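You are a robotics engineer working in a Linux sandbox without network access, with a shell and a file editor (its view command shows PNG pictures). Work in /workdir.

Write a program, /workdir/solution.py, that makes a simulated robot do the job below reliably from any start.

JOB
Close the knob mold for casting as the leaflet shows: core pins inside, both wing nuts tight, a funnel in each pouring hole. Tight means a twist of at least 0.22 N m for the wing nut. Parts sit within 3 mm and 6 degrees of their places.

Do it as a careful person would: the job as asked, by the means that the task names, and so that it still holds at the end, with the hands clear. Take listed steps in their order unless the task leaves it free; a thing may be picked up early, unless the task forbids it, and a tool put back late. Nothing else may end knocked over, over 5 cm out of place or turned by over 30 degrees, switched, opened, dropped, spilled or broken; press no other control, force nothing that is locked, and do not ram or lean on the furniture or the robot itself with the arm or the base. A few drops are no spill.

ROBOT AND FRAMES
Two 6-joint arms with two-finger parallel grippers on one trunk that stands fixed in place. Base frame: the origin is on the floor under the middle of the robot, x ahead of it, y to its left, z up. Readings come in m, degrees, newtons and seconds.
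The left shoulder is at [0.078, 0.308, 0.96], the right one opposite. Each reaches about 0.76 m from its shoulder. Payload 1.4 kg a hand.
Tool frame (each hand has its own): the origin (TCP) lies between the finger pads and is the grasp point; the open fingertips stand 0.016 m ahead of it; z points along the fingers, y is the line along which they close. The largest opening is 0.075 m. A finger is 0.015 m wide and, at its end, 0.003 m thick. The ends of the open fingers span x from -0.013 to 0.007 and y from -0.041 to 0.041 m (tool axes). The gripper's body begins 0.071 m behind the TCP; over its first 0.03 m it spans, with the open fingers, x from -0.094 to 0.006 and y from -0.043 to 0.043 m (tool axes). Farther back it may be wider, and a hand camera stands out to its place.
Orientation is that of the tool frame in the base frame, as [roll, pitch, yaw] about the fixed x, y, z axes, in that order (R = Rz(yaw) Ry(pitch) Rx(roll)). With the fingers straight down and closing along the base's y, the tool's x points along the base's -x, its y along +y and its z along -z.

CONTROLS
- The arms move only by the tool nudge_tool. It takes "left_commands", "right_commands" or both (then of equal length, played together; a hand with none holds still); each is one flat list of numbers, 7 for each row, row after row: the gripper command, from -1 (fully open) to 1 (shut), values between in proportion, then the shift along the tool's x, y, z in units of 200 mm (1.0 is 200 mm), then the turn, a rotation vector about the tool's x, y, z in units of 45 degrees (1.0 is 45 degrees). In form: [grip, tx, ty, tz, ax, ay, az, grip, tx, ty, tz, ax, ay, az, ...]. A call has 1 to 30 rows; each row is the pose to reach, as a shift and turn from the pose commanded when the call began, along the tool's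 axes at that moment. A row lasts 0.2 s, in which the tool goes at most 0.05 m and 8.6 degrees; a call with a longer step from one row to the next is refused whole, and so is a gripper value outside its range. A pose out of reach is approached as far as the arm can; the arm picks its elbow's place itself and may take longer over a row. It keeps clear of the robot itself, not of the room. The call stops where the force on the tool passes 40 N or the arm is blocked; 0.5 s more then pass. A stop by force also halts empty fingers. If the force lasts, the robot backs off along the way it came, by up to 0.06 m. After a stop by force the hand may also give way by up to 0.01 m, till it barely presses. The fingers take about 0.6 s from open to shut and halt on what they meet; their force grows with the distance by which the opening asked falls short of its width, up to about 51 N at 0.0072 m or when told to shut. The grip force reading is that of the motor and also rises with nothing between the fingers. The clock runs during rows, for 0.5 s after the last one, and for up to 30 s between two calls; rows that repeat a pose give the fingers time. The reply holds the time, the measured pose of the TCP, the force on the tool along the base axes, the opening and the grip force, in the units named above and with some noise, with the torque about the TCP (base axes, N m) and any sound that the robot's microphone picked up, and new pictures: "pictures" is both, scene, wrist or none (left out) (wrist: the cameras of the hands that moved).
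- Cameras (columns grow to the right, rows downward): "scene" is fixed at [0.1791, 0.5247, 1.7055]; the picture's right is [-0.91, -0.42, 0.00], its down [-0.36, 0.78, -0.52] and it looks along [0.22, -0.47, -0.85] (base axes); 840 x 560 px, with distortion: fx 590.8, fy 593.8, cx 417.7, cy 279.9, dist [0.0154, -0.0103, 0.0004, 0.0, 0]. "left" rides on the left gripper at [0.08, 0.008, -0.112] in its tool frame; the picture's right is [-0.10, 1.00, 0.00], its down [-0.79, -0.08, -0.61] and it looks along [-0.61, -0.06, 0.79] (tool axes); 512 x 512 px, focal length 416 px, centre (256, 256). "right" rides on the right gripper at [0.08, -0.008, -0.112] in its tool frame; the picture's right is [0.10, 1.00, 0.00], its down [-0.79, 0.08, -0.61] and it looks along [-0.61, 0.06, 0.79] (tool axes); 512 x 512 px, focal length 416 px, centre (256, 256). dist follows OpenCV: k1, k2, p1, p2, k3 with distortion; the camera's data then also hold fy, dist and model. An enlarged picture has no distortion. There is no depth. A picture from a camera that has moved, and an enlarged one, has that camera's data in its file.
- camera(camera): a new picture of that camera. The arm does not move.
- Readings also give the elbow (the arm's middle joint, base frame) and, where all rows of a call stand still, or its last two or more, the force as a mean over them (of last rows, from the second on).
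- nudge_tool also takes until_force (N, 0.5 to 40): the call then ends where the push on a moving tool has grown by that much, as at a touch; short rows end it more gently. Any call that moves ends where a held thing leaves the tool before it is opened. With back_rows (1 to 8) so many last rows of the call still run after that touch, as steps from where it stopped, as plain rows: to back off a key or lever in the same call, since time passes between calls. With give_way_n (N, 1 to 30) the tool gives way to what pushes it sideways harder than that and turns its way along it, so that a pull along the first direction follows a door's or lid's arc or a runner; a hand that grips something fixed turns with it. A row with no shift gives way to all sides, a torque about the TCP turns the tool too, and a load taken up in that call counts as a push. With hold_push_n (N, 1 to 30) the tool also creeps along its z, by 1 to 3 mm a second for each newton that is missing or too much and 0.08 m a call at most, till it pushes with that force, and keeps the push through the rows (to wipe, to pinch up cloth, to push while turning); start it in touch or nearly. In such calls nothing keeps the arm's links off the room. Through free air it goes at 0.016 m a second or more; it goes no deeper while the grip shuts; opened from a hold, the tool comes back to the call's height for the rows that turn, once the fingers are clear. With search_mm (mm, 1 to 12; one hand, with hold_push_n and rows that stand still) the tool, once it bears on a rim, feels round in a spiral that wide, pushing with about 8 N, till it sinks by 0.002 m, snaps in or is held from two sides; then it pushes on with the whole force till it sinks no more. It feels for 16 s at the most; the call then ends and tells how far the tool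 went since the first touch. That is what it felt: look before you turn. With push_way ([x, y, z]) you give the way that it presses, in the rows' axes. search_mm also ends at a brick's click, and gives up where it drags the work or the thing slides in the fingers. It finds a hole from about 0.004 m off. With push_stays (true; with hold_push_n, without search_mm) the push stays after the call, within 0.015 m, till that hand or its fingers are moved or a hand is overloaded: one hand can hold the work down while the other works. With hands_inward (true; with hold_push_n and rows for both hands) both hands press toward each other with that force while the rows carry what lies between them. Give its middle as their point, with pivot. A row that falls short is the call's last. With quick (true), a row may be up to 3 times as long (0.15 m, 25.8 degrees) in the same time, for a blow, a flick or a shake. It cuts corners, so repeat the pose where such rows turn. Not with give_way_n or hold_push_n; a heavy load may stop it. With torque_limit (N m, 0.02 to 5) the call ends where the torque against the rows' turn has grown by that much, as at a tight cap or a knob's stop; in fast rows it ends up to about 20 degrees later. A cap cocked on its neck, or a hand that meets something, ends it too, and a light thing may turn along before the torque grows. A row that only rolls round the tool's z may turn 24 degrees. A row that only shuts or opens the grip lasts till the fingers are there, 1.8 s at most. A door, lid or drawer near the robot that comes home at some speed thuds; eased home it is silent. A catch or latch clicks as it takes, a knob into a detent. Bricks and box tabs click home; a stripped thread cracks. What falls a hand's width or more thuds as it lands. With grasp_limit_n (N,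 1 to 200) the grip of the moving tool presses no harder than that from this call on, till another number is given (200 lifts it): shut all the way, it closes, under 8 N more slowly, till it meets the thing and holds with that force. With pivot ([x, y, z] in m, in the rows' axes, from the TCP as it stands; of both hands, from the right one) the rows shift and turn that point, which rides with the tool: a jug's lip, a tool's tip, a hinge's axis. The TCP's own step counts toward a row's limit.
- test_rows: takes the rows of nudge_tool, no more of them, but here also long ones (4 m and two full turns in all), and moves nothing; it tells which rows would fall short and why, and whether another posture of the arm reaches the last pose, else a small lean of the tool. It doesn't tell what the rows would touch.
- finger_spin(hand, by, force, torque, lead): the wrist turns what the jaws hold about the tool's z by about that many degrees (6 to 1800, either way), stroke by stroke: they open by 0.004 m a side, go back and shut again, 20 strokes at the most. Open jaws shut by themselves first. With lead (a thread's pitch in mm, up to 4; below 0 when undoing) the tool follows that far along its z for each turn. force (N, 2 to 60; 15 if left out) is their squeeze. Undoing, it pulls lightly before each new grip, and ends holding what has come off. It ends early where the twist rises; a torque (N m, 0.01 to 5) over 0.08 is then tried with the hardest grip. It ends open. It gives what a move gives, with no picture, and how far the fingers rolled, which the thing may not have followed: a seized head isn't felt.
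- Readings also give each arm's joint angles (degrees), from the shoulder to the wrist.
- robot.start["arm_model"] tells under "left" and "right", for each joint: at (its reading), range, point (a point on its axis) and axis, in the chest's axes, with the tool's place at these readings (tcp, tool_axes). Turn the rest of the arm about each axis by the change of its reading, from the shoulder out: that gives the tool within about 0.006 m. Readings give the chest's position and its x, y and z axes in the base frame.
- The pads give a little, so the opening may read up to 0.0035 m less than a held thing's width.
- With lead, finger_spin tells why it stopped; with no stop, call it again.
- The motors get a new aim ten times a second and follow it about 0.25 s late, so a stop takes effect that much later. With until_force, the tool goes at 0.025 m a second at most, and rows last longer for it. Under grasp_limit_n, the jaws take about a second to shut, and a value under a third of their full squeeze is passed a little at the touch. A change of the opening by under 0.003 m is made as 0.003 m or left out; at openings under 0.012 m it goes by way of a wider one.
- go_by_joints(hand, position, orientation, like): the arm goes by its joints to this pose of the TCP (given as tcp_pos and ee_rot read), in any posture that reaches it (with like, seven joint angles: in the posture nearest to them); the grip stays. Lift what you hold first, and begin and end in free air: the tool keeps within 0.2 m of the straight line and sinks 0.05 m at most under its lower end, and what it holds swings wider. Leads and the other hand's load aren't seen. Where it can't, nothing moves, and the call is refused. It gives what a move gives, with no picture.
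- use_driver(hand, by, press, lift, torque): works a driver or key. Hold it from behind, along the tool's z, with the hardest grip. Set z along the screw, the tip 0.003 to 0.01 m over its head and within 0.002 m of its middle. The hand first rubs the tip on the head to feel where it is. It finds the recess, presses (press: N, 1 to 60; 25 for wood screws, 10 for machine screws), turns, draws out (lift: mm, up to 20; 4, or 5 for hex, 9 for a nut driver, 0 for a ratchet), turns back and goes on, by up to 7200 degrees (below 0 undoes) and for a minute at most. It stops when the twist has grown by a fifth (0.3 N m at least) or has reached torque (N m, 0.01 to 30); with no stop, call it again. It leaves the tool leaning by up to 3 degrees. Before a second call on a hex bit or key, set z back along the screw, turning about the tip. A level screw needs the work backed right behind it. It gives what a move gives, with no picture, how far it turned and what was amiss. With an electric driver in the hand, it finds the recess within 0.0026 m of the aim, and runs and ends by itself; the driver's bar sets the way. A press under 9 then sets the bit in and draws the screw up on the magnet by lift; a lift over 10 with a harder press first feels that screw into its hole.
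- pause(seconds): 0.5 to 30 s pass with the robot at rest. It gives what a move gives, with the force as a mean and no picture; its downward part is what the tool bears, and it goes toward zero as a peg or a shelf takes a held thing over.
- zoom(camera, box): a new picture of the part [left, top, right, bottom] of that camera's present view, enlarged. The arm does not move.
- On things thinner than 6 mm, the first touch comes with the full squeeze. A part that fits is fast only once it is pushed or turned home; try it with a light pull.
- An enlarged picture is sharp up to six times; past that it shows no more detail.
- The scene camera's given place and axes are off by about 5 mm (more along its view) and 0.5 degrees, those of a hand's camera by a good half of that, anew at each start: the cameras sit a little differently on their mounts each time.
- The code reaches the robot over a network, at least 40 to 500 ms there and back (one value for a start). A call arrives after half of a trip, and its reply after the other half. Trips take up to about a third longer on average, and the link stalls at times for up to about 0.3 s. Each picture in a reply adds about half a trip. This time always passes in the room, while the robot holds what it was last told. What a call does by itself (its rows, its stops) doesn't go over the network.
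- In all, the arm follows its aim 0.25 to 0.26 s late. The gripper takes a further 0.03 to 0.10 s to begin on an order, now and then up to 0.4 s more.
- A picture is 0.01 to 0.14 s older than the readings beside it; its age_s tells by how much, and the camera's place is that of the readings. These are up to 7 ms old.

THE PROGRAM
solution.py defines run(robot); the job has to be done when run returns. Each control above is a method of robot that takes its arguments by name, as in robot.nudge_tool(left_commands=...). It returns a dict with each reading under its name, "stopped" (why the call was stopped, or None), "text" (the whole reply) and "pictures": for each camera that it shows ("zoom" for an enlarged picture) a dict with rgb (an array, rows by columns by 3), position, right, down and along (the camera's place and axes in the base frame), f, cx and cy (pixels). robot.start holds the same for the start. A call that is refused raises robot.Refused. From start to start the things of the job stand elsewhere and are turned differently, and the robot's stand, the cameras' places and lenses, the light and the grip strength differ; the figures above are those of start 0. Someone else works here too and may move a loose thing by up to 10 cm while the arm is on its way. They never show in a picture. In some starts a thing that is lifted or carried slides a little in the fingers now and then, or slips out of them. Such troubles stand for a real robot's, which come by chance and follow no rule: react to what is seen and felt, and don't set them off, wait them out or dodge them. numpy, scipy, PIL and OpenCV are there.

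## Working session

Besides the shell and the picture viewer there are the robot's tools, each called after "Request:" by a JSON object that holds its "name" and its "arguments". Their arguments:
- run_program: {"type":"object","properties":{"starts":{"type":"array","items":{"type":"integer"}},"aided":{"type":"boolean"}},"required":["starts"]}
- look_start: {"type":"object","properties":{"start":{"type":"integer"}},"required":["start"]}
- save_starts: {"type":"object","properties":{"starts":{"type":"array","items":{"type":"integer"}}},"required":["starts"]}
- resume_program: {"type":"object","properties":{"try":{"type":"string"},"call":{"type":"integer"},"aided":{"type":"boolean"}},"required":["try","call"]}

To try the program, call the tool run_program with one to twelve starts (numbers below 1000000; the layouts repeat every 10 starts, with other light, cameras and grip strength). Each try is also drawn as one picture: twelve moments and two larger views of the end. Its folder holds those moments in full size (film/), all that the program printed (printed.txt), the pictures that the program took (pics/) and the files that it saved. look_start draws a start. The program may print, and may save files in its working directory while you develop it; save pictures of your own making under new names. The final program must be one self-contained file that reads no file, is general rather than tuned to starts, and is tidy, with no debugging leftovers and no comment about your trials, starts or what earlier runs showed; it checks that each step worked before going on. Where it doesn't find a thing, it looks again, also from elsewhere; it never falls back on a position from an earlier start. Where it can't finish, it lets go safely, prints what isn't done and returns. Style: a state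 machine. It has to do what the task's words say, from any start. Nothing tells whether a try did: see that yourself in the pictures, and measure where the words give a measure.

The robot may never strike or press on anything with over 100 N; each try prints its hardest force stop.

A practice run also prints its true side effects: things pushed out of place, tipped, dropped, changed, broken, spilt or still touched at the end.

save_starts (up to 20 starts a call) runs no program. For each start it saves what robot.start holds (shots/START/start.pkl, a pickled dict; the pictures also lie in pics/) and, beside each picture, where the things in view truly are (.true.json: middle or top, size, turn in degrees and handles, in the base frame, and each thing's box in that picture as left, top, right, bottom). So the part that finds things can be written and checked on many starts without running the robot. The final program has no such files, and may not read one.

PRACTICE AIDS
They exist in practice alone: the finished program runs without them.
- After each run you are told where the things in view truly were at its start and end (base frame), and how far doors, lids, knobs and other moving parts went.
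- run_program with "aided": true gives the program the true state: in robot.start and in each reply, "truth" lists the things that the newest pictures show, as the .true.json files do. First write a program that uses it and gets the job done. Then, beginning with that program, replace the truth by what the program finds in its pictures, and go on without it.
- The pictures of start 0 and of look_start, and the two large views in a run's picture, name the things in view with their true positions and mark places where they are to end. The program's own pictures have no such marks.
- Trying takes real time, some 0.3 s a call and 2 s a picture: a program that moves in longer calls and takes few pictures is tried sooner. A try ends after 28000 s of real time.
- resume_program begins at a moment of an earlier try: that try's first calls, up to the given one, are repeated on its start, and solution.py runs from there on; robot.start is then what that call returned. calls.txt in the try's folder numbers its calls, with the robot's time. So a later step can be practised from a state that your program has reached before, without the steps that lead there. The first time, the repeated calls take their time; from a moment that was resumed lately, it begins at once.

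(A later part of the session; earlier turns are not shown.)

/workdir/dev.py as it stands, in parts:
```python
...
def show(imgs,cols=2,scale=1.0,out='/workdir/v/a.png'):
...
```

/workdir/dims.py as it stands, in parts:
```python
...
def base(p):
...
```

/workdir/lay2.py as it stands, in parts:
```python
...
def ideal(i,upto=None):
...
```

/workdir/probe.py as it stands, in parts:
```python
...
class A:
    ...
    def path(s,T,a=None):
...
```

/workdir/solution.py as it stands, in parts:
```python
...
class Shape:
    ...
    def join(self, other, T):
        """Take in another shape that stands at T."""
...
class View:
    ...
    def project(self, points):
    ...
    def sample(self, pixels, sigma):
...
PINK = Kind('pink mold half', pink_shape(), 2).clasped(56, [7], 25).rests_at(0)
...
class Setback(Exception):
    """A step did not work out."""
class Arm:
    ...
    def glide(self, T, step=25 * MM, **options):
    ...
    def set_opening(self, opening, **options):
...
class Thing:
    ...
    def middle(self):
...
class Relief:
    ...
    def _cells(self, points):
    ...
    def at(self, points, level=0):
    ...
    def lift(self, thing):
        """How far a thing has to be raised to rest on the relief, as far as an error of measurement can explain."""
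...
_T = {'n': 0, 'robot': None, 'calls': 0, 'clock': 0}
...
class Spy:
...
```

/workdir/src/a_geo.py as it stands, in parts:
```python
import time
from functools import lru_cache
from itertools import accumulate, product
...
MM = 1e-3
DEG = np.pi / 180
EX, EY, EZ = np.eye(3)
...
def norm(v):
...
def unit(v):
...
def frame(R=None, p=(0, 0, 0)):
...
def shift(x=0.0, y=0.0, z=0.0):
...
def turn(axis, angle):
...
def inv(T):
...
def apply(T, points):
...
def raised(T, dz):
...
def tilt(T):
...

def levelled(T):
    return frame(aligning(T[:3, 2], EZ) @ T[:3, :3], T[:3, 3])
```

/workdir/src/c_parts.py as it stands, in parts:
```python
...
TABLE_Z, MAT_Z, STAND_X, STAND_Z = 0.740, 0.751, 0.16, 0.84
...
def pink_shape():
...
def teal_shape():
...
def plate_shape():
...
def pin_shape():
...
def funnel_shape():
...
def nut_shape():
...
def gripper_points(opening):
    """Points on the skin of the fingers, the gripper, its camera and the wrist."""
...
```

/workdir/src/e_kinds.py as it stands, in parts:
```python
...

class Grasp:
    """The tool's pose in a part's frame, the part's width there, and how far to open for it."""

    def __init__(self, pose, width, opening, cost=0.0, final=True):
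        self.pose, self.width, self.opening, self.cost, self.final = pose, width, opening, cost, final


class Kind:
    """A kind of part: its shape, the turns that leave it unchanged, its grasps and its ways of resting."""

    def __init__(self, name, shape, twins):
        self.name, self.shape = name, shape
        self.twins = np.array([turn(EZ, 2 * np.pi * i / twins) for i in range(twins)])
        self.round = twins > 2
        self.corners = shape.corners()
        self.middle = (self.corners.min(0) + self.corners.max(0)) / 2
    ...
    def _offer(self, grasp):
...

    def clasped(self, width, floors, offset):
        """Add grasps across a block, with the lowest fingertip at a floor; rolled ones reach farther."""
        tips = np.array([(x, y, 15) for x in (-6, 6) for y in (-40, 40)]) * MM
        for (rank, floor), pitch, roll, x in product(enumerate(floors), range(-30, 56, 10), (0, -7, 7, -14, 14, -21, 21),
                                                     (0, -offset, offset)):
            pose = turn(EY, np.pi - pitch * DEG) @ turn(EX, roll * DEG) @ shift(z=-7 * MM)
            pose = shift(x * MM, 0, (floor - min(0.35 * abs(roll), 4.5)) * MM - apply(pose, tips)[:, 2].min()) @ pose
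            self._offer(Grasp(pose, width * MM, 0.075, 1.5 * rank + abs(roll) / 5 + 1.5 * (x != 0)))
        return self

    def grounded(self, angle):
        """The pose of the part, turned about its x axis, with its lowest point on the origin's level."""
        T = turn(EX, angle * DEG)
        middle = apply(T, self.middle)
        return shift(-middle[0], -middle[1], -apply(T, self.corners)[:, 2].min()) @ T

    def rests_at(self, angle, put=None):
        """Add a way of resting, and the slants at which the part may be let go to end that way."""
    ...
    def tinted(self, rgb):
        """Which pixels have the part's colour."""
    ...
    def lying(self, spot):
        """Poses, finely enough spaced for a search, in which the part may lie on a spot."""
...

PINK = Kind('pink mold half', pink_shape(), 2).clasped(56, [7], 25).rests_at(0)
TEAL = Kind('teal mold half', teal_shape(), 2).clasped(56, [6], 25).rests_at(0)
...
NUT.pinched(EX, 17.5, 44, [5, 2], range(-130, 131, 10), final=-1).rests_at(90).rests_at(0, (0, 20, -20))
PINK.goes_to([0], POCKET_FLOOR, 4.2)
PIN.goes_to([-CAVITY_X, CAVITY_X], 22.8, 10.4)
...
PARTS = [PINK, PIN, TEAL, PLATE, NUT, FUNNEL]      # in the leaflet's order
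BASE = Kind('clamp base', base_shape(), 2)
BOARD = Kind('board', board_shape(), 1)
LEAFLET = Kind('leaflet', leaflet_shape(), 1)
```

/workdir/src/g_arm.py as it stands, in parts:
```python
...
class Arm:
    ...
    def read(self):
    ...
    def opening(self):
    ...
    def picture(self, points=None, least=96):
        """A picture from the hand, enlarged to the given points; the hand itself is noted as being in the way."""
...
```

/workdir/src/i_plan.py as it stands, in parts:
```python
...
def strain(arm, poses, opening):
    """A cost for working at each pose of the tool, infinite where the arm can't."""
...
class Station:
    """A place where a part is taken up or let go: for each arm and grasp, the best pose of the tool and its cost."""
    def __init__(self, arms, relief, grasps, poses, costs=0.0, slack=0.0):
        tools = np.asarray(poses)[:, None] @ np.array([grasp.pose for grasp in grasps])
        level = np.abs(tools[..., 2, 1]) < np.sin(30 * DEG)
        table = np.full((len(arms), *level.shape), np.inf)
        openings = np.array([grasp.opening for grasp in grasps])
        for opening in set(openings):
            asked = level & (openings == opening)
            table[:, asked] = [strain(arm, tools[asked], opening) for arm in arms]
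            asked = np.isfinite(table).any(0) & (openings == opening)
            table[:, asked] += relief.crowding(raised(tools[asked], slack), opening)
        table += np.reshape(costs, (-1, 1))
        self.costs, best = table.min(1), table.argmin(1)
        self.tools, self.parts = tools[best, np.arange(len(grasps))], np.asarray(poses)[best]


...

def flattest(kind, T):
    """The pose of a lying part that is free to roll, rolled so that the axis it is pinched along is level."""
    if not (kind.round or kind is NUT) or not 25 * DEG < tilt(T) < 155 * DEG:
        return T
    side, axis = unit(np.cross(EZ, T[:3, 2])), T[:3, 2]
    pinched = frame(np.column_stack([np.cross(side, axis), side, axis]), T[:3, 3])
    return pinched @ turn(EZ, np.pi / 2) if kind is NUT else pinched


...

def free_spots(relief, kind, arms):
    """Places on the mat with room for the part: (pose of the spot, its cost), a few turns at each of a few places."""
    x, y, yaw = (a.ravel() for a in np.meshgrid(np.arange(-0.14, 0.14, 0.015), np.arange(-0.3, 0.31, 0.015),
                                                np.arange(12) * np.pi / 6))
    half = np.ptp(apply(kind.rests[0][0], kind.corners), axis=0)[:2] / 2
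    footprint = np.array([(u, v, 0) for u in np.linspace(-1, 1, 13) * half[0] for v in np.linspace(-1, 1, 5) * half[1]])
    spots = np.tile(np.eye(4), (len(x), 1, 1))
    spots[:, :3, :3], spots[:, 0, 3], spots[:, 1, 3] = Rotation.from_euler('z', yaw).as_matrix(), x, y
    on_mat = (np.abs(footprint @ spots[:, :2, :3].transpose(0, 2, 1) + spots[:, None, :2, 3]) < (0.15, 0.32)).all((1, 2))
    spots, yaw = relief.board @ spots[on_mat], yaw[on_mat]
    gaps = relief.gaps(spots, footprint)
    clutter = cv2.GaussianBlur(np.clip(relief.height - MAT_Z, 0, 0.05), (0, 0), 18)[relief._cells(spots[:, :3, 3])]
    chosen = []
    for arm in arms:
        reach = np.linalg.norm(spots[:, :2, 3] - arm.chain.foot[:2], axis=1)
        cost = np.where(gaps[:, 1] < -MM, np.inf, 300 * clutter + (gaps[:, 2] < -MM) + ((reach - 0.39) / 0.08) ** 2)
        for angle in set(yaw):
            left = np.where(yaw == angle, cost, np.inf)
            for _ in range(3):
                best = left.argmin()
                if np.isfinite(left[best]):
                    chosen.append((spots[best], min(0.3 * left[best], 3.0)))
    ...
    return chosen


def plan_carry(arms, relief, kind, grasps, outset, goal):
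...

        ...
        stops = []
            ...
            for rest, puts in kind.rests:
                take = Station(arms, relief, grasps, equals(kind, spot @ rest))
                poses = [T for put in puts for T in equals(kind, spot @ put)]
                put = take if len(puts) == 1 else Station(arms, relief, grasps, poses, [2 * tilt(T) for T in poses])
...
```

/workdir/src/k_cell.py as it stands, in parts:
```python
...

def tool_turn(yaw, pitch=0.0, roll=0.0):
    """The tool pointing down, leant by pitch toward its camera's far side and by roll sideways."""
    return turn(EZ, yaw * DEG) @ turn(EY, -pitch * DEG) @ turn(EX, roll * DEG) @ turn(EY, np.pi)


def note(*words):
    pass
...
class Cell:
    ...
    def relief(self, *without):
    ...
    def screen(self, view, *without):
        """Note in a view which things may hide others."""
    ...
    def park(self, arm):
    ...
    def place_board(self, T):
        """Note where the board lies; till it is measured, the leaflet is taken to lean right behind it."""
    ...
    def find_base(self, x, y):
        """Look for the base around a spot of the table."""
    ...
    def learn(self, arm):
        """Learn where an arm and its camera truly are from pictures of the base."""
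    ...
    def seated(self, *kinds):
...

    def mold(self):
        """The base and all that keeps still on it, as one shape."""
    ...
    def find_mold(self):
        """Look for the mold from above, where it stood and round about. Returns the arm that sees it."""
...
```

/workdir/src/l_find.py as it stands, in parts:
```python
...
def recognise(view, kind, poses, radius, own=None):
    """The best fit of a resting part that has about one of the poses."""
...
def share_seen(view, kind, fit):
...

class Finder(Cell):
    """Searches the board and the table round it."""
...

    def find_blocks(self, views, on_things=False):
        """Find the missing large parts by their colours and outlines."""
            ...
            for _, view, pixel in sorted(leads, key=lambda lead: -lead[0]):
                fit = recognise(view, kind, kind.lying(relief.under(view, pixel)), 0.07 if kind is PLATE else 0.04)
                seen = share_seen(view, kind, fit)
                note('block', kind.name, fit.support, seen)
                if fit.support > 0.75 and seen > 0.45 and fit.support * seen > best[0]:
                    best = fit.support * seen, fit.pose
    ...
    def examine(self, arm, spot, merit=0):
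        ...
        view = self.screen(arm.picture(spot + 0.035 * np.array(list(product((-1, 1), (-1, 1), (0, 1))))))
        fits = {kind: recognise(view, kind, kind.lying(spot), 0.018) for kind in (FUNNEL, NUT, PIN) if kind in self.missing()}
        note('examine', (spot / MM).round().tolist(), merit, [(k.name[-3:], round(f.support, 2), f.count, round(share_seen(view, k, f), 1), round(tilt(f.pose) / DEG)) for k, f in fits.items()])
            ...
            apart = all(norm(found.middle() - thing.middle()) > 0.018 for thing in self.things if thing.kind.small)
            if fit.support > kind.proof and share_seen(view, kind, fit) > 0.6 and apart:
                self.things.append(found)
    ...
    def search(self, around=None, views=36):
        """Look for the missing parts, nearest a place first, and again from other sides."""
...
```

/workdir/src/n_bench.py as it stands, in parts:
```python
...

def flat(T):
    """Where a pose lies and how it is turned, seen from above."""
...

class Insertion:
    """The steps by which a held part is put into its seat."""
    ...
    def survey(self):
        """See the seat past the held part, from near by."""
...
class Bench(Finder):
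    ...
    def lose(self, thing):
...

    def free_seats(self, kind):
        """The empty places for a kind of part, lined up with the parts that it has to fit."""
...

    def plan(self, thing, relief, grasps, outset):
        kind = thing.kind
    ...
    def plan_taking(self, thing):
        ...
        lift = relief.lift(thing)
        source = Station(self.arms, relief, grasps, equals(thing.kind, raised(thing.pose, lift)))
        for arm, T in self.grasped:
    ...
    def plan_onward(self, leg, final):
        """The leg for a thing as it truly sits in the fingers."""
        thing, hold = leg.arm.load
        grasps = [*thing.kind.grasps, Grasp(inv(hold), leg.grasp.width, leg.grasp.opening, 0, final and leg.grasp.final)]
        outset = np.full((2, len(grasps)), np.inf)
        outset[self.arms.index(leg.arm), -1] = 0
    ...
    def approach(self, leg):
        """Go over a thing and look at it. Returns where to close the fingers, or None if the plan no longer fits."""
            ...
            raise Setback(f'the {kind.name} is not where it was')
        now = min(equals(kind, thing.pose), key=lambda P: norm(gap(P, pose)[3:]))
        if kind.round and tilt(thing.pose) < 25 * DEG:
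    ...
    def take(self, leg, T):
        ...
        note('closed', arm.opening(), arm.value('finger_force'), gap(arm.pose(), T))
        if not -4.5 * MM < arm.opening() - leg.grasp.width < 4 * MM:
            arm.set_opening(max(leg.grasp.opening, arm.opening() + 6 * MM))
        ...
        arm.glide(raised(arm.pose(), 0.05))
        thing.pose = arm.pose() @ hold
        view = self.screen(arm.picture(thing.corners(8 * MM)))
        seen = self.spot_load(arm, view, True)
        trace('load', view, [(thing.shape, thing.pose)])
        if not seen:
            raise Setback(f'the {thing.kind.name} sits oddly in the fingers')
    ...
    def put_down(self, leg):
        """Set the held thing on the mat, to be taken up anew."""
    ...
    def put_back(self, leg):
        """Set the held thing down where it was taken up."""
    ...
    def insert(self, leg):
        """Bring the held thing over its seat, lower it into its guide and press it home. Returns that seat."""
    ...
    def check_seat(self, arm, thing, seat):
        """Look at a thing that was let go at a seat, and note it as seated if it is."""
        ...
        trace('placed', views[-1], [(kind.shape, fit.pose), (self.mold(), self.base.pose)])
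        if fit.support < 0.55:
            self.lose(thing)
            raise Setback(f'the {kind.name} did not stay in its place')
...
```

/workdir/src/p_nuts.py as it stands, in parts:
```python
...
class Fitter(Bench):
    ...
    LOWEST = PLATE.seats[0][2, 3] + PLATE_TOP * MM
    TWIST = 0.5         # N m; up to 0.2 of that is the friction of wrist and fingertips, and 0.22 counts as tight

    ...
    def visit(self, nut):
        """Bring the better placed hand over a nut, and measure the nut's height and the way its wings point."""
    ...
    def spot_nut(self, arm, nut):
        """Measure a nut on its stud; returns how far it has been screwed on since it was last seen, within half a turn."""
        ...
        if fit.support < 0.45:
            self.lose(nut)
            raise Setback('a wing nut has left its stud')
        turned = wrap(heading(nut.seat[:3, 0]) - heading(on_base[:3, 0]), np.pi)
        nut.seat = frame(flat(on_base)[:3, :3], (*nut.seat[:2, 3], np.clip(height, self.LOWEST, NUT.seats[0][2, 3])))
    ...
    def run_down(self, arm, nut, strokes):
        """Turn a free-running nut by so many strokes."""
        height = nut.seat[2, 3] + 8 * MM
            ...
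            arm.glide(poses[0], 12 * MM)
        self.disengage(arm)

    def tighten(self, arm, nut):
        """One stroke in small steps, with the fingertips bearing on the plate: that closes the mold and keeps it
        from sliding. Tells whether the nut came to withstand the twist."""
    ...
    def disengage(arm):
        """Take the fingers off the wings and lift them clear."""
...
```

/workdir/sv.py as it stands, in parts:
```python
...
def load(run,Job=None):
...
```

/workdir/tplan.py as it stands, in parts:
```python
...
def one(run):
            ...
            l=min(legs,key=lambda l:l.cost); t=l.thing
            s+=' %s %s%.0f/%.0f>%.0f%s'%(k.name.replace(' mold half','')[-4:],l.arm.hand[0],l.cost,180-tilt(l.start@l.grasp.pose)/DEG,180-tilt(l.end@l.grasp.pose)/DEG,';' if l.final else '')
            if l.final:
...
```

```bash
cd /workdir; cat > ed.py <<'E'
def sub(path, pairs):
    s=open(path).read()
    for a,b in pairs:
        assert a in s,(path,a[:70])
        s=s.replace(a,b)
    open(path,'w').write(s)
def cut(path,a,b,new):
    s=open(path).read(); i=s.index(a); j=s.index(b,i) if b else len(s); open(path,'w').write(s[:i]+new+s[j:])
E
python3 - <<'E'
from ed import *
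cut('src/k_cell.py','def tool_turn','def note','')
sub('src/a_geo.py',[('''def levelled(T):''','''def tool_turn(yaw, pitch=0.0, roll=0.0):
    """The tool pointing down, leant by pitch toward its camera's far side and by roll sideways (degrees)."""
    return turn(EZ, yaw * DEG) @ turn(EY, -pitch * DEG) @ turn(EX, roll * DEG) @ turn(EY, np.pi)


def levelled(T):''')])
cut('src/e_kinds.py','class Grasp:','class Kind:','''class Grasp:
    """The tool's pose in a part's frame, the part's width there, and how far to open for it.

    Only a final grasp may take the part to its seat. In a rough one the part turns as it likes; that needs a
    given direction of the part to point up."""

    def __init__(self, pose, width, opening, cost=0.0, final=True, up=None):
        self.pose, self.width, self.opening, self.cost, self.final = pose, width, opening, cost, final
        self.rough, self.up = up is not None, up

    def holds(self, opening):
        return 4 * MM < opening < self.opening - 4 * MM if self.rough else abs(opening - self.width) < 4.5 * MM


''')
cut('src/e_kinds.py','    def clasped(self','    def grounded','''    def clasped(self, width, floors, offsets):
        """Add grasps across a block, with the lowest fingertip at a floor; rolled ones reach farther."""
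        tips = np.array([(x, y, 15) for x in (-6, 6) for y in (-40, 40)]) * MM
        pitches, rolls = (*range(-30, 20, 10), *range(20, 51, 5)), range(-21, 22, 7)
        for (rank, floor), pitch, roll, x in product(enumerate(floors), pitches, rolls, offsets):
            pose = turn(EY, np.pi - pitch * DEG) @ turn(EX, roll * DEG) @ shift(z=-7 * MM)
            pose = shift(x * MM, 0, (floor - min(0.35 * abs(roll), 4.5)) * MM - apply(pose, tips)[:, 2].min()) @ pose
            self._offer(Grasp(pose, width * MM, 0.075, 1.5 * rank + abs(roll) / 5 + 3 * abs(x) / max(offsets)))
        return self

    def scooped(self, slant, floor):
        """Add rough grasps from all sides for the part lying at a slant, with the fingertips at a floor."""
        rest = self.flattest(self.grounded(slant))
        corners = apply(rest, self.corners)
        for yaw, pitch in product(range(0, 360, 30), range(-20, 41, 10)):
            width = 2 * np.abs(corners @ tool_turn(yaw)[:3, 1]).max()
            pose = shift(z=(floor + abs(pitch) / 15) * MM) @ tool_turn(yaw, pitch) @ shift(z=-14.5 * MM)
            self._offer(Grasp(inv(rest) @ pose, width, 0.008 * np.ceil(width / 0.008 + 1), 5, False, rest[2, :3]))
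        return self

    def flattest(self, T):
        """The pose of a lying part that is free to roll, rolled so that the axis it is pinched along is level."""
        if not self.small or not 25 * DEG < tilt(T) < 155 * DEG:
            return T
        side, axis = unit(np.cross(EZ, T[:3, 2])), T[:3, 2]
        pinched = frame(np.column_stack([np.cross(side, axis), side, axis]), T[:3, 3])
        return pinched if self.round else pinched @ turn(EZ, np.pi / 2)

    def equals(self, T):
        """All the poses that a part at T could be taken to have."""
        flat = self.flattest(T)
        if self.round:
            return flat @ (self.twins if flat is T else self.twins[::12])
        rolled = abs(T[2, 0] - flat[2, 0]) > np.sin(6 * DEG)
        return np.vstack([P @ self.twins for P in ((flat, T) if rolled else (flat,))])

''')
cut('src/e_kinds.py',"PINK = Kind(","PINK.goes_to",'''PINK = Kind('pink mold half', pink_shape(), 2).clasped(56, [7], (0, -22, 22, -43, 43)).rests_at(0)
TEAL = Kind('teal mold half', teal_shape(), 2).clasped(56, [6], (0, -22, 22, -43, 43)).rests_at(0)
PLATE = Kind('clamp plate', plate_shape(), 2).clasped(50, [-4, 1], (0, -35, 35)).rests_at(0)
PIN = Kind('core pin', pin_shape(), 24).pinched(EY, 22, 12, [7, 1], range(-120, 121, 5)).scooped(90, 3).rests_at(90)
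FUNNEL = Kind('funnel', funnel_shape(), 24).pinched(EY, 39, 34, [10], range(-120, 121, 5)).scooped(70, 4).rests_at(70)
NUT = Kind('wing nut', nut_shape(), 2).pinched(EY, 6, 16.6, [4], range(-30, 41, 5)).scooped(90, 3)
NUT.pinched(EX, 17.5, 44, [5, 2], range(-130, 131, 10), final=-1).rests_at(90).rests_at(0, (0, 20, -20))
''')
cut('src/i_plan.py','def flattest','def free_spots','')
sub('src/i_plan.py',[('equals(kind, spot @ rest)','kind.equals(spot @ rest)'),('equals(kind, spot @ put)','kind.equals(spot @ put)'),
('''        table = np.full(''','''        for i, grasp in enumerate(grasps):
            if grasp.rough:
                level[:, i] &= np.asarray(poses)[:, 2, :3] @ grasp.up > np.cos(30 * DEG)
        table = np.full(''')])
sub('src/n_bench.py',[('equals(thing.kind, raised(thing.pose, lift))','thing.kind.equals(raised(thing.pose, lift))'),('equals(kind, thing.pose)','kind.equals(thing.pose)'),
('if not -4.5 * MM < arm.opening() - leg.grasp.width < 4 * MM:','if not leg.grasp.holds(arm.opening()):'),
('''        thing.pose = arm.pose() @ hold
        view = self.screen(arm.picture(thing.corners(8 * MM)))
''','''        thing.pose = arm.pose() @ hold
        if leg.grasp.rough:
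            return
        view = self.screen(arm.picture(thing.corners(8 * MM)))
'''),
('''        thing, hold = leg.arm.load
        grasps = [*thing.kind.grasps, Grasp(inv(hold), leg.grasp.width, leg.grasp.opening, 0, final and leg.grasp.final)]
''','''        (thing, hold), grasp = leg.arm.load, leg.grasp
        grasps = [*thing.kind.grasps, Grasp(inv(hold), grasp.width, grasp.opening, 0, final and grasp.final, grasp.up)]
''')])
E
sed -i "s/l.cost,180-tilt(l.start/l.cost*(-1 if l.grasp.rough else 1),180-tilt(l.start/" tplan.py; OMP_NUM_THREADS=1 timeout 570 python3 tplan.py
```

```text
0: pink l1/25>25;  pin l1/20>20;  pin l4/40>40; teal l4/36>36; late r5/33>33;  nut l9/30>40  nut l0/5>5;  nut l12/40>30  nut r2/5>5; nnel r1/30>30; nnel r3/40>40; 47s
1: pink l1/25>25;  pin l1/20>20;  pin l3/35>35; teal l19/36>36 teal l1/25>25; late r5/33>33;  nut r9/30>40  nut l0/5>5;  nut r12/30>40  nut r3/5>5; nnel r1/30>30; nnel r3/40>40; 50s
2: pink l0/10>10;  pin l0/15>15;  pin l1/10>10; teal l7/36>36; late r6/32>32;  nut l9/30>40  nut l0/0>0; ng nut FAIL; nnel l0/5>5; nnel r3/40>40; 53s
3: pink l0/0>0;  pin l0/15>15;  pin r0/15>15; teal l0/0>0; late r1/25>25;  nut l9/40>30  nut l0/0>0;  nut l15/40>20  nut l0/0>0; nnel r1/20>20; nnel r8/5>65; 56s
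4: pink l0/10>10;  pin l0/15>15;  pin l1/0>0; teal l4/24>24; late r2/21>21;  nut r15/0>0  nut l9/30>40  nut l0/0>0;  nut r-24/40>40  nut l9/30>40  nut r0/0>0; nnel l0/0>0; nnel r0/10>10; 88s
5: pink l1/25>25;  pin l1/20>20;  pin l2/20>20; teal l1/25>25; late r5/33>33;  nut l16/1>20  nut l9/30>40  nut l0/5>5; ng nut FAIL; nnel l1/20>20; nnel r2/35>35; 76s
6: pink l0/0>0;  pin l0/15>15;  pin l1/0>0; teal l0/10>10; late l2/35>35;  nut l10/30>40  nut l0/0>0;  nut l10/11>50  nut l0/0>0; nnel l0/10>10; nnel l1/25>25; 51s
7: pink l0/10>10;  pin l0/15>15;  pin r1/15>15; teal l0/0>0; late r0/10>10;  nut l9/30>40  nut l0/0>0;  nut r10/40>30  nut l0/0>0; nnel r0/0>0; nnel l0/5>5; 51s
8: pink l0/0>0;  pin l0/15>15;  pin l14/25>25  pin l5/40>50; teal l0/0>0; late l1/20>20;  nut r9/20>50  nut l0/0>0;  nut r-20/0>0  nut l9/30>40  nut l0/0>0; nnel l1/25>25; nnel r2/35>35; 77s
9: pink l4/20>20;  pin l0/15>15;  pin r0/15>15; teal l1/10>10; late r0/10>10;  nut r17/10>10  nut r9/30>40  nut l0/0>0;  nut r19/0>0  nut r9/40>30  nut r0/5>5; nnel r0/0>0; nnel r3/25>45; 92s
```

```bash
cd /workdir; cat > t.py <<'E'
from lay2 import *
k=NUT; G=k.grasps; fin=np.array([g.final for g in G]); rough=np.array([g.rough for g in G])
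cell=ideal(2,k); N=[t for t in cell.things if t.kind is k]
for s in cell.free_seats(k):
    rel=cell.relief(); P=[cell.base.pose@s@tw for tw in PIN.twins]; goal=Station(cell.arms,rel,G,P,slack=4*MM); print(P[0][:3,3],goal.costs[:,fin])
    tools=np.array(P)[:,None]@np.array([g.pose for g in G])[fin]; print([np.isfinite(strain(a,tools,0.03)).sum(0) for a in cell.arms])
cell=ideal(5,k); t=[t for t in cell.things if t.kind is k][0]
rel=cell.relief(t); P=k.equals(raised(t.pose,rel.lift(t))); tools=P[:,None]@np.array([g.pose for g in G]); st=np.array([strain(a,tools,0.05) for a in cell.arms]).min(0); rows=[]
for a,n in zip(*np.where(np.isfinite(st))):
    pts=gripper_points(G[n].opening); far=np.linalg.norm(pts-(0,0,.015),axis=1)-G[n].opening/2; W=apply(tools[a,n],pts); g=W[:,2]-0.04*np.maximum(far,0)-rel.at(W)
    rows.append((g.min(),pts[g.argmin()],180-tilt(tools[a,n])/DEG,W[g.argmin()],rel.at(W)[g.argmin()],tools[a,n],G[n]))
rows.sort(key=lambda r:-r[0])
for r in rows[:6]: print('   gap %.1f pt %s lean %.0f at %s relief %.0f open %.0f'%(r[0]/MM,(r[1]/MM).round(),r[2],(r[3]/MM).round(),r[4]/MM,r[6].opening/MM))
E
OMP_NUM_THREADS=1 python3 t.py
```

```text
[0.53 0.   0.83] [[1.63 1.63 1.51 1.51 1.81 1.81 3.44 3.44  inf  inf  inf  inf  inf  inf  inf  inf  inf  inf  inf  inf  inf  inf 1.22 1.22 1.43 1.43 1.7  1.7  2.01 2.01]
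 [1.55 1.55 1.65 1.65 2.52 2.52  inf  inf  inf  inf  inf  inf  inf  inf  inf  inf  inf  inf  inf  inf  inf  inf 1.28 1.28 1.43 1.43 1.7  1.7  2.01 2.01]]
[array([2, 2, 2, 2, 2, 2, 2, 2, 0, 0, 0, 0, 0, 0, 0, 0, 0, 0, 0, 0, 0, 0, 6, 6, 8, 8, 9, 9, 9, 9]), array([2, 2, 2, 2, 2, 2, 0, 0, 0, 0, 0, 0, 0, 0, 0, 0, 0, 0, 0, 0, 0, 0, 6, 6, 7, 7, 8, 8, 9, 9])]
[0.53 0.17 0.83] [[1.43 1.43 1.21 1.21 1.03 1.03 0.88 0.88 0.78 0.78 0.02 0.02 0.   0.   0.02 0.02 0.1  0.8  0.88 0.88 1.03 1.03 1.21 1.21 1.43 1.43 1.7  1.7  2.01 2.01]
 [ inf  inf  inf  inf  inf  inf  inf  inf  inf  inf  inf  inf  inf  inf  inf  inf  inf  inf  inf  inf  inf  inf  inf  inf  inf  inf  inf  inf  inf  inf]]
[array([ 6,  6,  6,  6,  6,  6,  6,  6,  6,  6,  8,  8,  8,  8, 14, 14, 15, 15, 15, 15, 13, 13, 13, 13, 13, 13, 13, 13, 12, 12]), array([0, 0, 0, 0, 0, 0, 0, 0, 0, 0, 0, 0, 0, 0, 0, 0, 0, 0, 0, 0, 0, 0, 0, 0, 0, 0, 0, 0, 0, 0])]
   gap -39.0 pt [ 77.  22. -98.] lean 40 at [522. -65. 794.] relief 828 open 32
```

```bash
cd /workdir; python3 - <<'E'
from ed import *
sub('src/e_kinds.py',[("product(range(0, 360, 30), range(-20, 41, 10))","product(range(0, 360, 15), (-20, 0, 20, 30, 35, 40, 45))"),("pinched(EY, 6, 16.6, [4],","pinched(EY, 6, 16.6, [4, 1],")])
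E
cat > tplan2.py <<'E'
"""where can a part not be taken? (source station only)"""
from lay2 import *
from multiprocessing import Pool
def one(arg):
    i,k,slant=arg; k=PARTS[k]; cell=ideal(i,k); rng=np.random.default_rng(1)
    cell.things=[t for t in cell.things if t.seat is not None or t.kind in(BASE,BOARD,LEAFLET)]; rel=cell.relief()
    img=cv2.applyColorMap(np.uint8(np.clip((rel.height-0.735)/0.1,0,1)*120),cv2.COLORMAP_BONE); n=bad=0
    while n<250:
        x,y=rng.uniform(-.19,.19),rng.uniform(-.33,.33); T=cell.board.pose@shift(x,y,-0.011*(abs(x)>.16))@turn(EZ,rng.uniform(0,6.3))@k.grounded(slant)
        W=apply(T,np.vstack([k.corners,k.shape.edges[:,:3]]))
        if (rel.at(W,1)>max(T[2,3]-k.grounded(slant)[2,3],MAT_Z*(not k.small))+0.001).any() or (not k.small and abs(x)>.15) or W[:,0].min()<0.19: continue
        n+=1; c=Station(cell.arms,rel,k.grasps,k.equals(T)).costs.min(); bad+=c==np.inf
        a,b=rel._cells(apply(T,k.middle)[None]); cv2.circle(img,(int(b[0]),int(a[0])),3,(255,0,0) if c==np.inf else (255,255,0) if c>5 else (0,255,0),-1)
    a,b=rel._cells(cell.board.pose[None,:3,3]); img=img[int(a[0])-110:int(a[0])+110,int(b[0])-180:int(b[0])+180][::-1,::-1].copy()
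    cv2.putText(img,'%d %s %d: %d%%'%(i,k.name,slant,100*bad/n),(5,14),0,.45,(255,255,255)); return img
cv2.setNumThreads(1)
with Pool(2) as p: show(p.map(one,[(i,k,s) for i in (5,4,7) for k,s in ((2,0),(1,90),(4,90),(5,70))]),4)
E
OMP_NUM_THREADS=1 timeout 570 python3 tplan2.py && OMP_NUM_THREADS=1 timeout 570 python3 tplan.py 25
```

```text
2: pink l0/10>10;  pin l0/15>15;  pin l1/10>10; teal l7/36>36; late r6/32>32;  nut l9/30>40  nut l0/0>0;  nut l11/40>30  nut l2/25>25; nnel l0/5>5; nnel r3/40>40; 66s
5: pink l1/25>25;  pin l1/20>20;  pin l2/20>20; teal l1/25>25; late r5/33>33;  nut l16/1>20  nut l9/30>40  nut l0/5>5;  nut r-27/40>40  nut r10/30>40  nut r1/20>20; nnel l1/20>20; nnel r2/35>35; 101s
```

View /workdir/v/a.png

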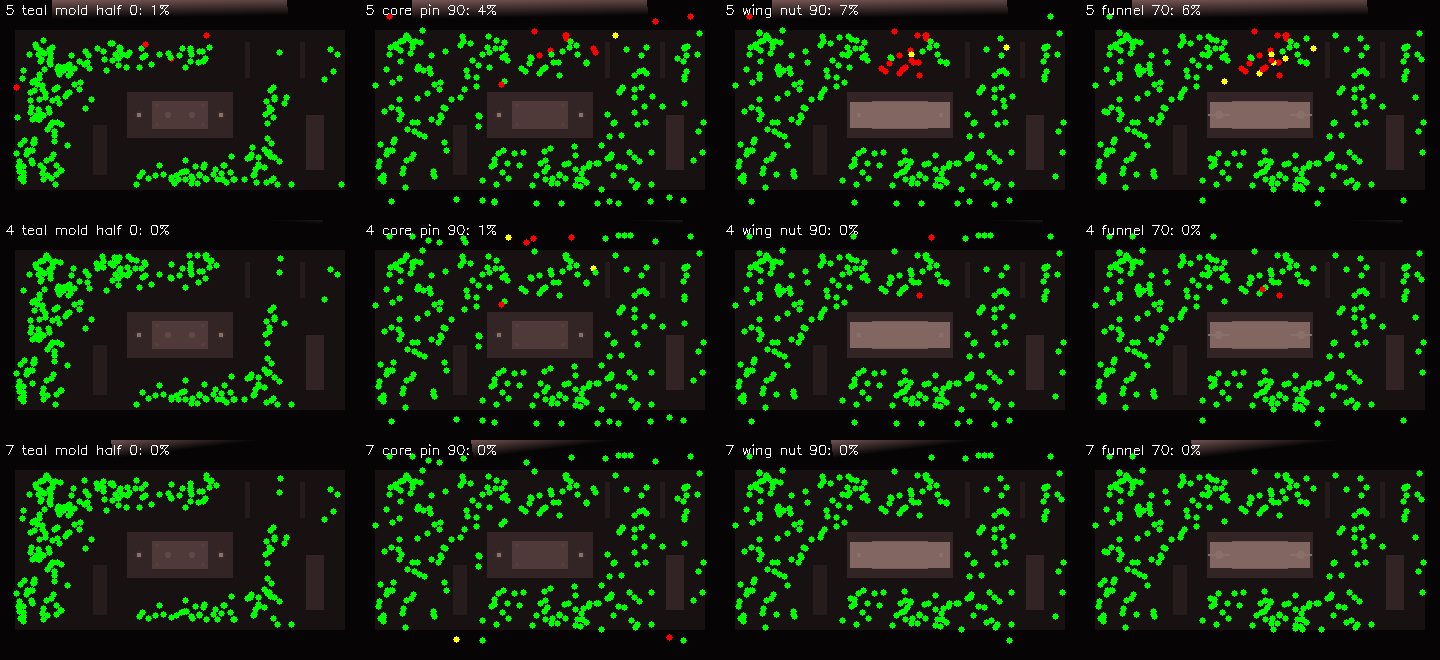

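```bash
cd /workdir; python3 - <<'E'
from ed import *
s=open('src/n_bench.py').read(); a=s.index('    def free_seats(self'); b=s.index('    def plan(self'); fs=s[a:b]; open('src/n_bench.py','w').write(s[:a]+s[b:])
a=s.index('def flat(T):'); b=s.index('class Insertion'); fl=s[a:b]; sub('src/n_bench.py',[(fl,'')])
open('src/a_geo.py','a').write('\n\n'+fl.rstrip()+'\n')
sub('src/k_cell.py',[('    def mold(self):',fs+'''    def due(self):
        """The kind of part that the leaflet asks for next."""
        return next((kind for kind in PARTS if self.free_seats(kind)), None)

    def on_mold(self, point, margin=0.0):
        return (np.abs(apply(inv(self.base.pose), point)[:2]) < BASE.corners.max(0)[:2] + margin).all()

    def mold(self):''')])
sub('src/a_geo.py',[('import time\n','from enum import Enum, auto\n')])
sub('src/l_find.py',[('''class Finder(Cell):''','''def colour_share(view, kind, T, colour):
    """How much of a part's body shows the colour of a kind."""
    points = apply(T, np.vstack([hull.centre + share * (hull.corners - hull.centre) for hull in kind.shape.hulls
                                 for share in (0.2, 0.4, 0.6)]))
    return colour.tinted(view.sample(view.project(points)[None])).mean()


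def likely(view, kind, T):
    """Whether the colours agree: the halves have one outline, and a cavity has the circles of a pin."""
    note('   colour', kind.name, colour_share(view, kind, T, PINK if kind.small else kind))
    return colour_share(view, kind, T, PINK) < 0.6 if kind.small else colour_share(view, kind, T, kind) > 0.3


class Finder(Cell):'''),
('''    def find_blocks(self''','''    def resting(self, kind, spot):
        """The poses that a part may have near a spot, its own seats among them."""
        seats = [self.base.pose @ seat for seat in self.free_seats(kind)] if kind is self.due() else []
        return kind.lying(spot) + [T @ twin for T in seats if norm((T[:3, 3] - spot)[:2]) < 0.025
                                   for twin in (PIN.twins[:12] if kind is NUT else [np.eye(4)])]

    def find_blocks(self'''),
("kind.lying(relief.under(view, pixel))","self.resting(kind, relief.under(view, pixel))"),
("fit.support * seen > best[0]:","fit.support * seen > best[0] and likely(view, kind, fit.pose):"),
("recognise(view, kind, kind.lying(spot), 0.018)","recognise(view, kind, self.resting(kind, spot), 0.018)"),
("share_seen(view, kind, fit) > 0.6 and apart:","share_seen(view, kind, fit) > 0.5 and apart and likely(view, kind, fit.pose):"),
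])
sub('src/n_bench.py',[("        if fit.support < 0.55:\n            self.lose","        if fit.support < 0.55 or not likely(views[-1], kind, fit.pose):\n            self.lose")])
sub('src/p_nuts.py',[('''        self.disengage(arm)

    def tighten''','''        self.disengage(arm)
        return bool(stopped)

    def tighten'''),('"""Turn a free-running nut by so many strokes."""','"""Turn a free-running nut by so many strokes. Tells whether it has met resistance."""'),
('''            self.lose(nut)
            raise Setback('a wing nut has left its stud')
''','''            if nut.seat[2, 3] > self.THREADED:
                self.lose(nut)
            raise Setback('a wing nut is not to be seen on its stud')
'''),
('''    TWIST = 0.5''','''    THREADED = NUT.seats[0][2, 3] - 3 * MM
    TWIST = 0.5''')])
E
cat > src/q_job.py <<'E'


# ---------------------------------------------------------------- the job

class State(Enum):
    CALIBRATE = auto()      # find the clamp base, and learn from it where the arms and cameras truly are
    SURVEY = auto()         # measure the board, the leaflet and the large parts
    SEARCH = auto()         # look for the parts that are missing
    CHOOSE = auto()         # decide what the leaflet, or a mishap, asks for next
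    TAKE = auto()           # take up the chosen part
    RELAY = auto()          # set it on the mat, for a better grasp or for the other hand
    INSERT = auto()         # put it into its seat and see that it sits there
    SCREW = auto()          # run a wing nut down its stud
    TIGHTEN = auto()        # tighten both wing nuts in turn
    AUDIT = auto()          # look at the mold afresh
    RECOVER = auto()        # after a setback, get the hands free and clear
    FINISH = auto()         # park the arms and report
    END = auto()


class Job(Fitter):
    """The state machine: each state has a method that does its work and returns the next state."""

    MOST_SETBACKS, MOST_ROUNDS = 24, 110

    def __init__(self, robot):
        super().__init__(robot)
        self.leg = None
        self.failed = self.trouble = None       # the state that met the last setback, and what that was
        self.setbacks = self.rounds = 0
        self.run_in = set()                     # nuts that are down at the plate
        self.tight = self.doubted = self.audited = False

    def run(self, state=State.CALIBRATE):
        while state is not State.END:
            try:
                note('>>', state.name)
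                state = getattr(self, 'do_' + state.name.lower())()
            except (Setback, self.robot.Refused) as setback:
                note('SETBACK', state.name, setback)
                self.setbacks += 1
                self.trouble = str(setback)
                if state is not State.RECOVER:
                    self.failed = state
                state = State.RECOVER if self.setbacks < self.MOST_SETBACKS else State.FINISH

    def loose(self, *kinds):
        return [thing for thing in self.things if thing.kind in kinds and thing.seat is None]

    def do_calibrate(self):
        if not any(self.find_base(x, y) for x, y in ((0.43, 0.1), (0.5, 0.0), (0.38, 0.2), (0.38, -0.1), (0.52, 0.2))):
            raise Setback('the clamp base is not to be found')
        if not all(self.learn(arm) for arm in self.arms):
            raise Setback('the clamp base is not seen well enough')
        self.place_board(self.base.pose @ turn(EZ, np.pi / 2))
        return State.SURVEY

    def do_survey(self):
        self.survey()
        return State.SEARCH

    def do_search(self):
        around, self.lost_at = self.lost_at, None
        if around is not None and self.on_mold(around, 0.05):
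            self.doubted = True
            self.find_mold()
        self.search(around)
        note('found', [(t.kind.name[-4:], *(t.middle() / MM).round().astype(int).tolist(), round(tilt(t.pose) / DEG)) for t in self.loose(*PARTS)])
        kind = self.due()
        if kind and not self.loose(kind):
            self.setbacks += self.MOST_SETBACKS // 4
            raise Setback(f'a {kind.name} is not to be found')
        for thing in self.loose(kind):
            for seat in self.free_seats(kind):
                off = inv(self.base.pose @ seat) @ thing.pose
                if norm(off[:2, 3]) < 4 * MM and abs(off[2, 3]) < 8 * MM and tilt(off) < 8 * DEG:
                    thing.seat = seat @ flat(off) if kind is NUT else seat
        return State.CHOOSE

    def do_choose(self):
        self.rounds += 1
        kind = self.due()
        strays = [thing for thing in self.loose(*PARTS) if self.on_mold(thing.middle())]
        if self.rounds > self.MOST_ROUNDS:
            return State.FINISH
        if self.lost_at is not None or kind and not self.loose(kind):
            return State.SEARCH
        if not strays:
            if self.doubted:
                return State.AUDIT
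            if set(self.seated(NUT)) - self.run_in:
                return State.SCREW
            if kind in (FUNNEL, None) and not self.tight:
                return State.TIGHTEN
            if kind is None:
                return State.FINISH if self.audited else State.AUDIT
        wanted = strays or self.loose(kind)
        neighbours = [thing for thing in self.loose(*PARTS) if thing not in wanted
                      and norm(thing.middle() - wanted[0].middle()) < 0.13]
        for things in (wanted, neighbours):
            legs = [leg for leg in map(self.plan_taking, things) if leg]
            if legs:
                self.leg = min(legs, key=lambda leg: leg.cost)
                return State.TAKE
        self.lose(wanted[0])
        raise Setback(f'there is no way to take the {wanted[0].kind.name}')

    def do_take(self):
        leg = self.leg
        self.audited = False
        T = self.approach(leg)
        if T is None:
            return State.CHOOSE
        self.take(leg, T)
        onward = self.plan_onward(leg, leg.thing.kind is self.due())
        if onward is None:
            raise Setback(f'there is no way on with the {leg.thing.kind.name}')
        leg.end = onward.end
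        return State.INSERT if onward.final else State.RELAY

    def do_relay(self):
        self.put_down(self.leg)
        return State.CHOOSE

    def do_insert(self):
        self.check_seat(self.leg.arm, self.leg.thing, self.insert(self.leg))
        return State.CHOOSE

    def do_screw(self):
        nut = next(nut for nut in self.seated(NUT) if nut not in self.run_in)
        arm = self.visit(nut)
        for _ in range(5):
            strokes = int((nut.seat[2, 3] - self.LOWEST - 0.8 * MM) / (self.PITCH / 2))
            met = strokes < 1
            if not met:
                met = self.run_down(arm, nut, min(strokes, 6))
                self.spot_nut(arm, nut)
            if met and nut.seat[2, 3] < self.THREADED:
                self.run_in.add(nut)
                return State.CHOOSE
        if nut.seat[2, 3] > self.THREADED + 1.5 * MM:
            nut.seat = None
        raise Setback('a wing nut does not run down its stud')

    def do_tighten(self):
        """Each nut eases as the other one is turned, so they take turns till neither gives any more."""
        nuts, held = self.seated(NUT), False
        for count in range(16):
            nut = nuts[count % 2]
            arm = self.visit(nut)
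            holds = self.tighten(arm, nut)
            turned = self.spot_nut(arm, nut)
            note('tighten', arm.hand, holds, turned / DEG)
            if held and holds and abs(turned) < 8 * DEG:
                self.tight = True
                return State.CHOOSE
            held = holds
        raise Setback('the wing nuts do not get tight')

    def do_audit(self):
        """Check the uppermost parts in the mold: these are the ones that a mishap can have shifted."""
        arm = self.find_mold()
        for thing in next((things for things in map(self.seated, PARTS[::-1]) if things), []):
            if thing.kind is NUT:
                self.visit(thing)
            else:
                self.check_seat(arm, thing, thing.seat)
        self.doubted, self.audited = False, True
        return State.CHOOSE

    def do_recover(self):
        for arm in self.arms:
            if arm.load:
                arm.set_opening(0)
                if arm.opening() < 2 * MM:
                    (thing, hold), arm.load = arm.load, None
                    thing.pose, thing.shape = arm.pose() @ hold, thing.kind.shape
                    self.lose(thing)
            if arm.pose()[2, 3] < MAT_Z + 0.125:
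                arm.glide(raised(arm.pose(), 0.045))
            if arm.load:
                self.put_back(self.leg)
        self.doubted |= self.failed in (State.INSERT, State.SCREW, State.TIGHTEN)
        return self.failed if self.failed in (State.CALIBRATE, State.SURVEY) else State.CHOOSE

    def do_finish(self):
        for arm in sorted(self.arms, key=lambda arm: arm not in self.working):
            for step in (lambda: arm.load and self.put_back(self.leg), lambda: self.park(arm)):
                try:
                    step()
                except (Setback, self.robot.Refused) as setback:
                    self.trouble, arm.load = str(setback), None
        undone = [f'{len(self.free_seats(kind))} x {kind.name} not in place' for kind in PARTS if self.free_seats(kind)]
        undone += [] if self.tight else ['wing nuts not tight']
        if undone:
            print(f'Not done: {", ".join(undone)}. Last trouble: {self.trouble}.')
        else:
            print('The mold is closed: core pins inside, both wing nuts tight, a funnel in each pouring hole.')
        return State.END
E
cat > main.py <<'E'
_run=Job.run
def _wrap(name):
    f=getattr(Job,name)
    def g(self):
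        save(self,'c%d'%_T['calls']) if name in('do_choose',) and not _T.get('replay') else None
        return f(self)
    setattr(Job,name,g)
_wrap('do_choose')
def run(robot):
    robot=Spy(robot)
    if RESUME: job=restore(robot,RESUME); job.run(State.CHOOSE)
    else: Job(robot).run()
    note('END')
RESUME=None
E
cat > mlib.py <<'E'
def save(cell,tag):
    st={'arms':[{k:v for k,v in a.__dict__.items() if k in('errors','mount','aim','friction','droop','droop_gain','grip')} for a in cell.arms],
        'load':[(cell.things.index(a.load[0]),a.load[1]) if a.load else None for a in cell.arms],'working':[a in cell.working for a in cell.arms],
        'things':[(t.kind.name,t.pose,t.seat) for t in cell.things],'calls':_T['calls'],'start':{k:v for k,v in cell.robot.start.items()} if not _T.get('saved') else None,
        'job':{k:v for k,v in cell.__dict__.items() if k in('lost_at','tight','doubted','audited','setbacks','rounds')},'run_in':[cell.things.index(t) for t in cell.run_in],
        'grasped':[(cell.arms.index(a),T) for a,T in cell.grasped]}
    if st['start']: pickle.dump(st['start'],open('state_start.pkl','wb')); _T['saved']=True
    st['start']=None; pickle.dump(st,open(f'state_{tag}.pkl','wb'))
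def restore(robot,path):
    import os
    st=pickle.load(open(path,'rb')); now=robot.start; robot.start=st['start'] or pickle.load(open(os.path.dirname(path)+'/state_start.pkl','rb')); cell=Job(robot); cell.things=[]
    K={k.name:k for k in (PINK,TEAL,PLATE,PIN,FUNNEL,NUT,BASE,BOARD,LEAFLET)}
    for n,p,s in st['things']: t=Thing(K[n],p); t.seat=s; cell.things.append(t)
    cell.base=[t for t in cell.things if t.kind is BASE][0]; cell.board=[t for t in cell.things if t.kind is BOARD][0]
    cell.leaflet=[t for t in cell.things if t.kind is LEAFLET][0]
    for a,d,l in zip(cell.arms,st['arms'],st['load']): a.__dict__.update(d); a.reply=now; a.load=(cell.things[l[0]],l[1]) if l else None
    cell.working={a for a,w in zip(cell.arms,st['working']) if w}; _T['calls']=st['calls']
    cell.__dict__.update(st.get('job',{})); cell.run_in={cell.things[i] for i in st.get('run_in',[])}; cell.grasped=[(cell.arms[i],T) for i,T in st.get('grasped',[])]
    return cell
E
sed -i "s/^Job=.*//" m10.py; ./mk.sh main.py && python3 -m pyflakes solution.py 2>/dev/null | head
python3 replay.py runs/026_start30 2>&1 | tail -5; tail -12 rp/026_start30/log.txt | cut -c1-200
```

```text
diverged at 3: nudge_tool vs camera
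[0 0s] >> CALIBRATE
```

Request:
{"name": "run_program", "arguments": {"starts": [53,50], "aided": true}}

```text
start 53: the program ran to its end; ended at 1540 s after 626 calls; force stops 0; side effects: km lower is still touched; picture: runs/043_start53/film.png
truly, at the start (base frame, m): pink mold half middle [0.308, 0.387, 0.765], turned -128.0 degrees; teal mold half middle [0.496, 0.318, 0.765], turned 50.0 degrees; clamp plate middle [0.535, -0.105, 0.766], turned -90.0 degrees; core pin middle [0.315, 0.077, 0.766], turned -64.0 degrees; small funnel middle [0.472, -0.176, 0.773], turned 168.0 degrees; core pin middle [0.309, 0.018, 0.766], turned 14.0 degrees; small funnel middle [0.332, -0.265, 0.752], turned -27.0 degrees; wing nut middle [0.323, 0.154, 0.759], turned -154.0 degrees; wing nut middle [0.61, 0.069, 0.751], turned -59.0 degrees; clamp base middle [0.425, 0.085, 0.795], turned -90.0 degrees; mold project board middle [0.435, 0.085, 0.755], turned -90.0 degrees
truly, at the end (base frame, m): pink mold half middle [0.234, 0.427, 0.946], turned -96.0 degrees; teal mold half middle [0.496, 0.318, 0.765], turned 50.0 degrees; clamp plate middle [0.535, -0.105, 0.766], turned -90.0 degrees; core pin middle [0.315, 0.077, 0.766], turned -64.0 degrees; small funnel middle [0.472, -0.176, 0.773], turned 168.0 degrees; core pin middle [0.237, 0.451, 0.955], turned 51.0 degrees; small funnel middle [0.332, -0.265, 0.752], turned -27.0 degrees; wing nut middle [0.325, 0.155, 0.759], turned -154.0 degrees; green t-shirt middle [0.615, -0.424, 0.775], its own corners (two of the hem, then the upper outer ends) [[0.572, -0.424, 0.745], [0.615, -0.44, 0.745], [0.664, -0.504, 0.745], [0.604, -0.318, 0.747]], the middle of its top edge [0.666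, -0.399, 0.745], 20% lying open; shirt basket middle [0.62, -0.42, 0.765], turned -90.0 degrees
Not done: 1 x pink mold half not in place, 2 x core pin not in place, 1 x teal mold half not in place, 1 x clamp plate not in place, 2 x wing nut not in place, 2 x funnel not in place, wing nuts not tight. Last trouble: a pink mold half is not to be found.

start 50: the program ran to its end; ended at 1825 s after 573 calls; force stops 0; side effects: km lower is still touched; picture: runs/043_start50/film.png
truly, at the start (base frame, m): pink mold half middle [0.387, -0.032, 0.765], turned -30.0 degrees; teal mold half middle [0.666, 0.273, 0.765], turned 137.0 degrees; clamp plate middle [0.635, -0.155, 0.766], turned -90.0 degrees; core pin middle [0.377, 0.13, 0.766], turned -135.0 degrees; small funnel middle [0.414, -0.204, 0.773], turned 139.0 degrees; core pin middle [0.623, 0.017, 0.766], turned -171.0 degrees; small funnel middle [0.368, -0.277, 0.762], turned 20.0 degrees; wing nut middle [0.401, 0.058, 0.759], turned 171.0 degrees; wing nut middle [0.572, 0.176, 0.759], turned 177.0 degrees; clamp base middle [0.525, 0.035, 0.795], turned -90.0 degrees; mold project board middle [0.535, 0.035, 0.755], turned -90.0 degrees
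truly, at the end (base frame, m): pink mold half middle [0.278, 0.456, 0.946], turned 82.0 degrees; teal mold half middle [0.666, 0.273, 0.765], turned 137.0 degrees; clamp plate middle [0.635, -0.155, 0.766], turned -90.0 degrees; core pin middle [0.274, 0.432, 0.955], turned -97.0 degrees; small funnel middle [0.414, -0.204, 0.773], turned 139.0 degrees; core pin middle [0.623, 0.017, 0.766], turned -171.0 degrees; small funnel middle [0.368, -0.277, 0.762], turned 20.0 degrees; wing nut middle [0.403, 0.058, 0.759], turned 171.0 degrees; wing nut middle [0.569, 0.176, 0.759], turned 177.0 degrees
Not done: 1 x pink mold half not in place, 2 x core pin not in place, 1 x teal mold half not in place, 1 x clamp plate not in place, 2 x wing nut not in place, 2 x funnel not in place, wing nuts not tight. Last trouble: a pink mold half is not to be found.
```

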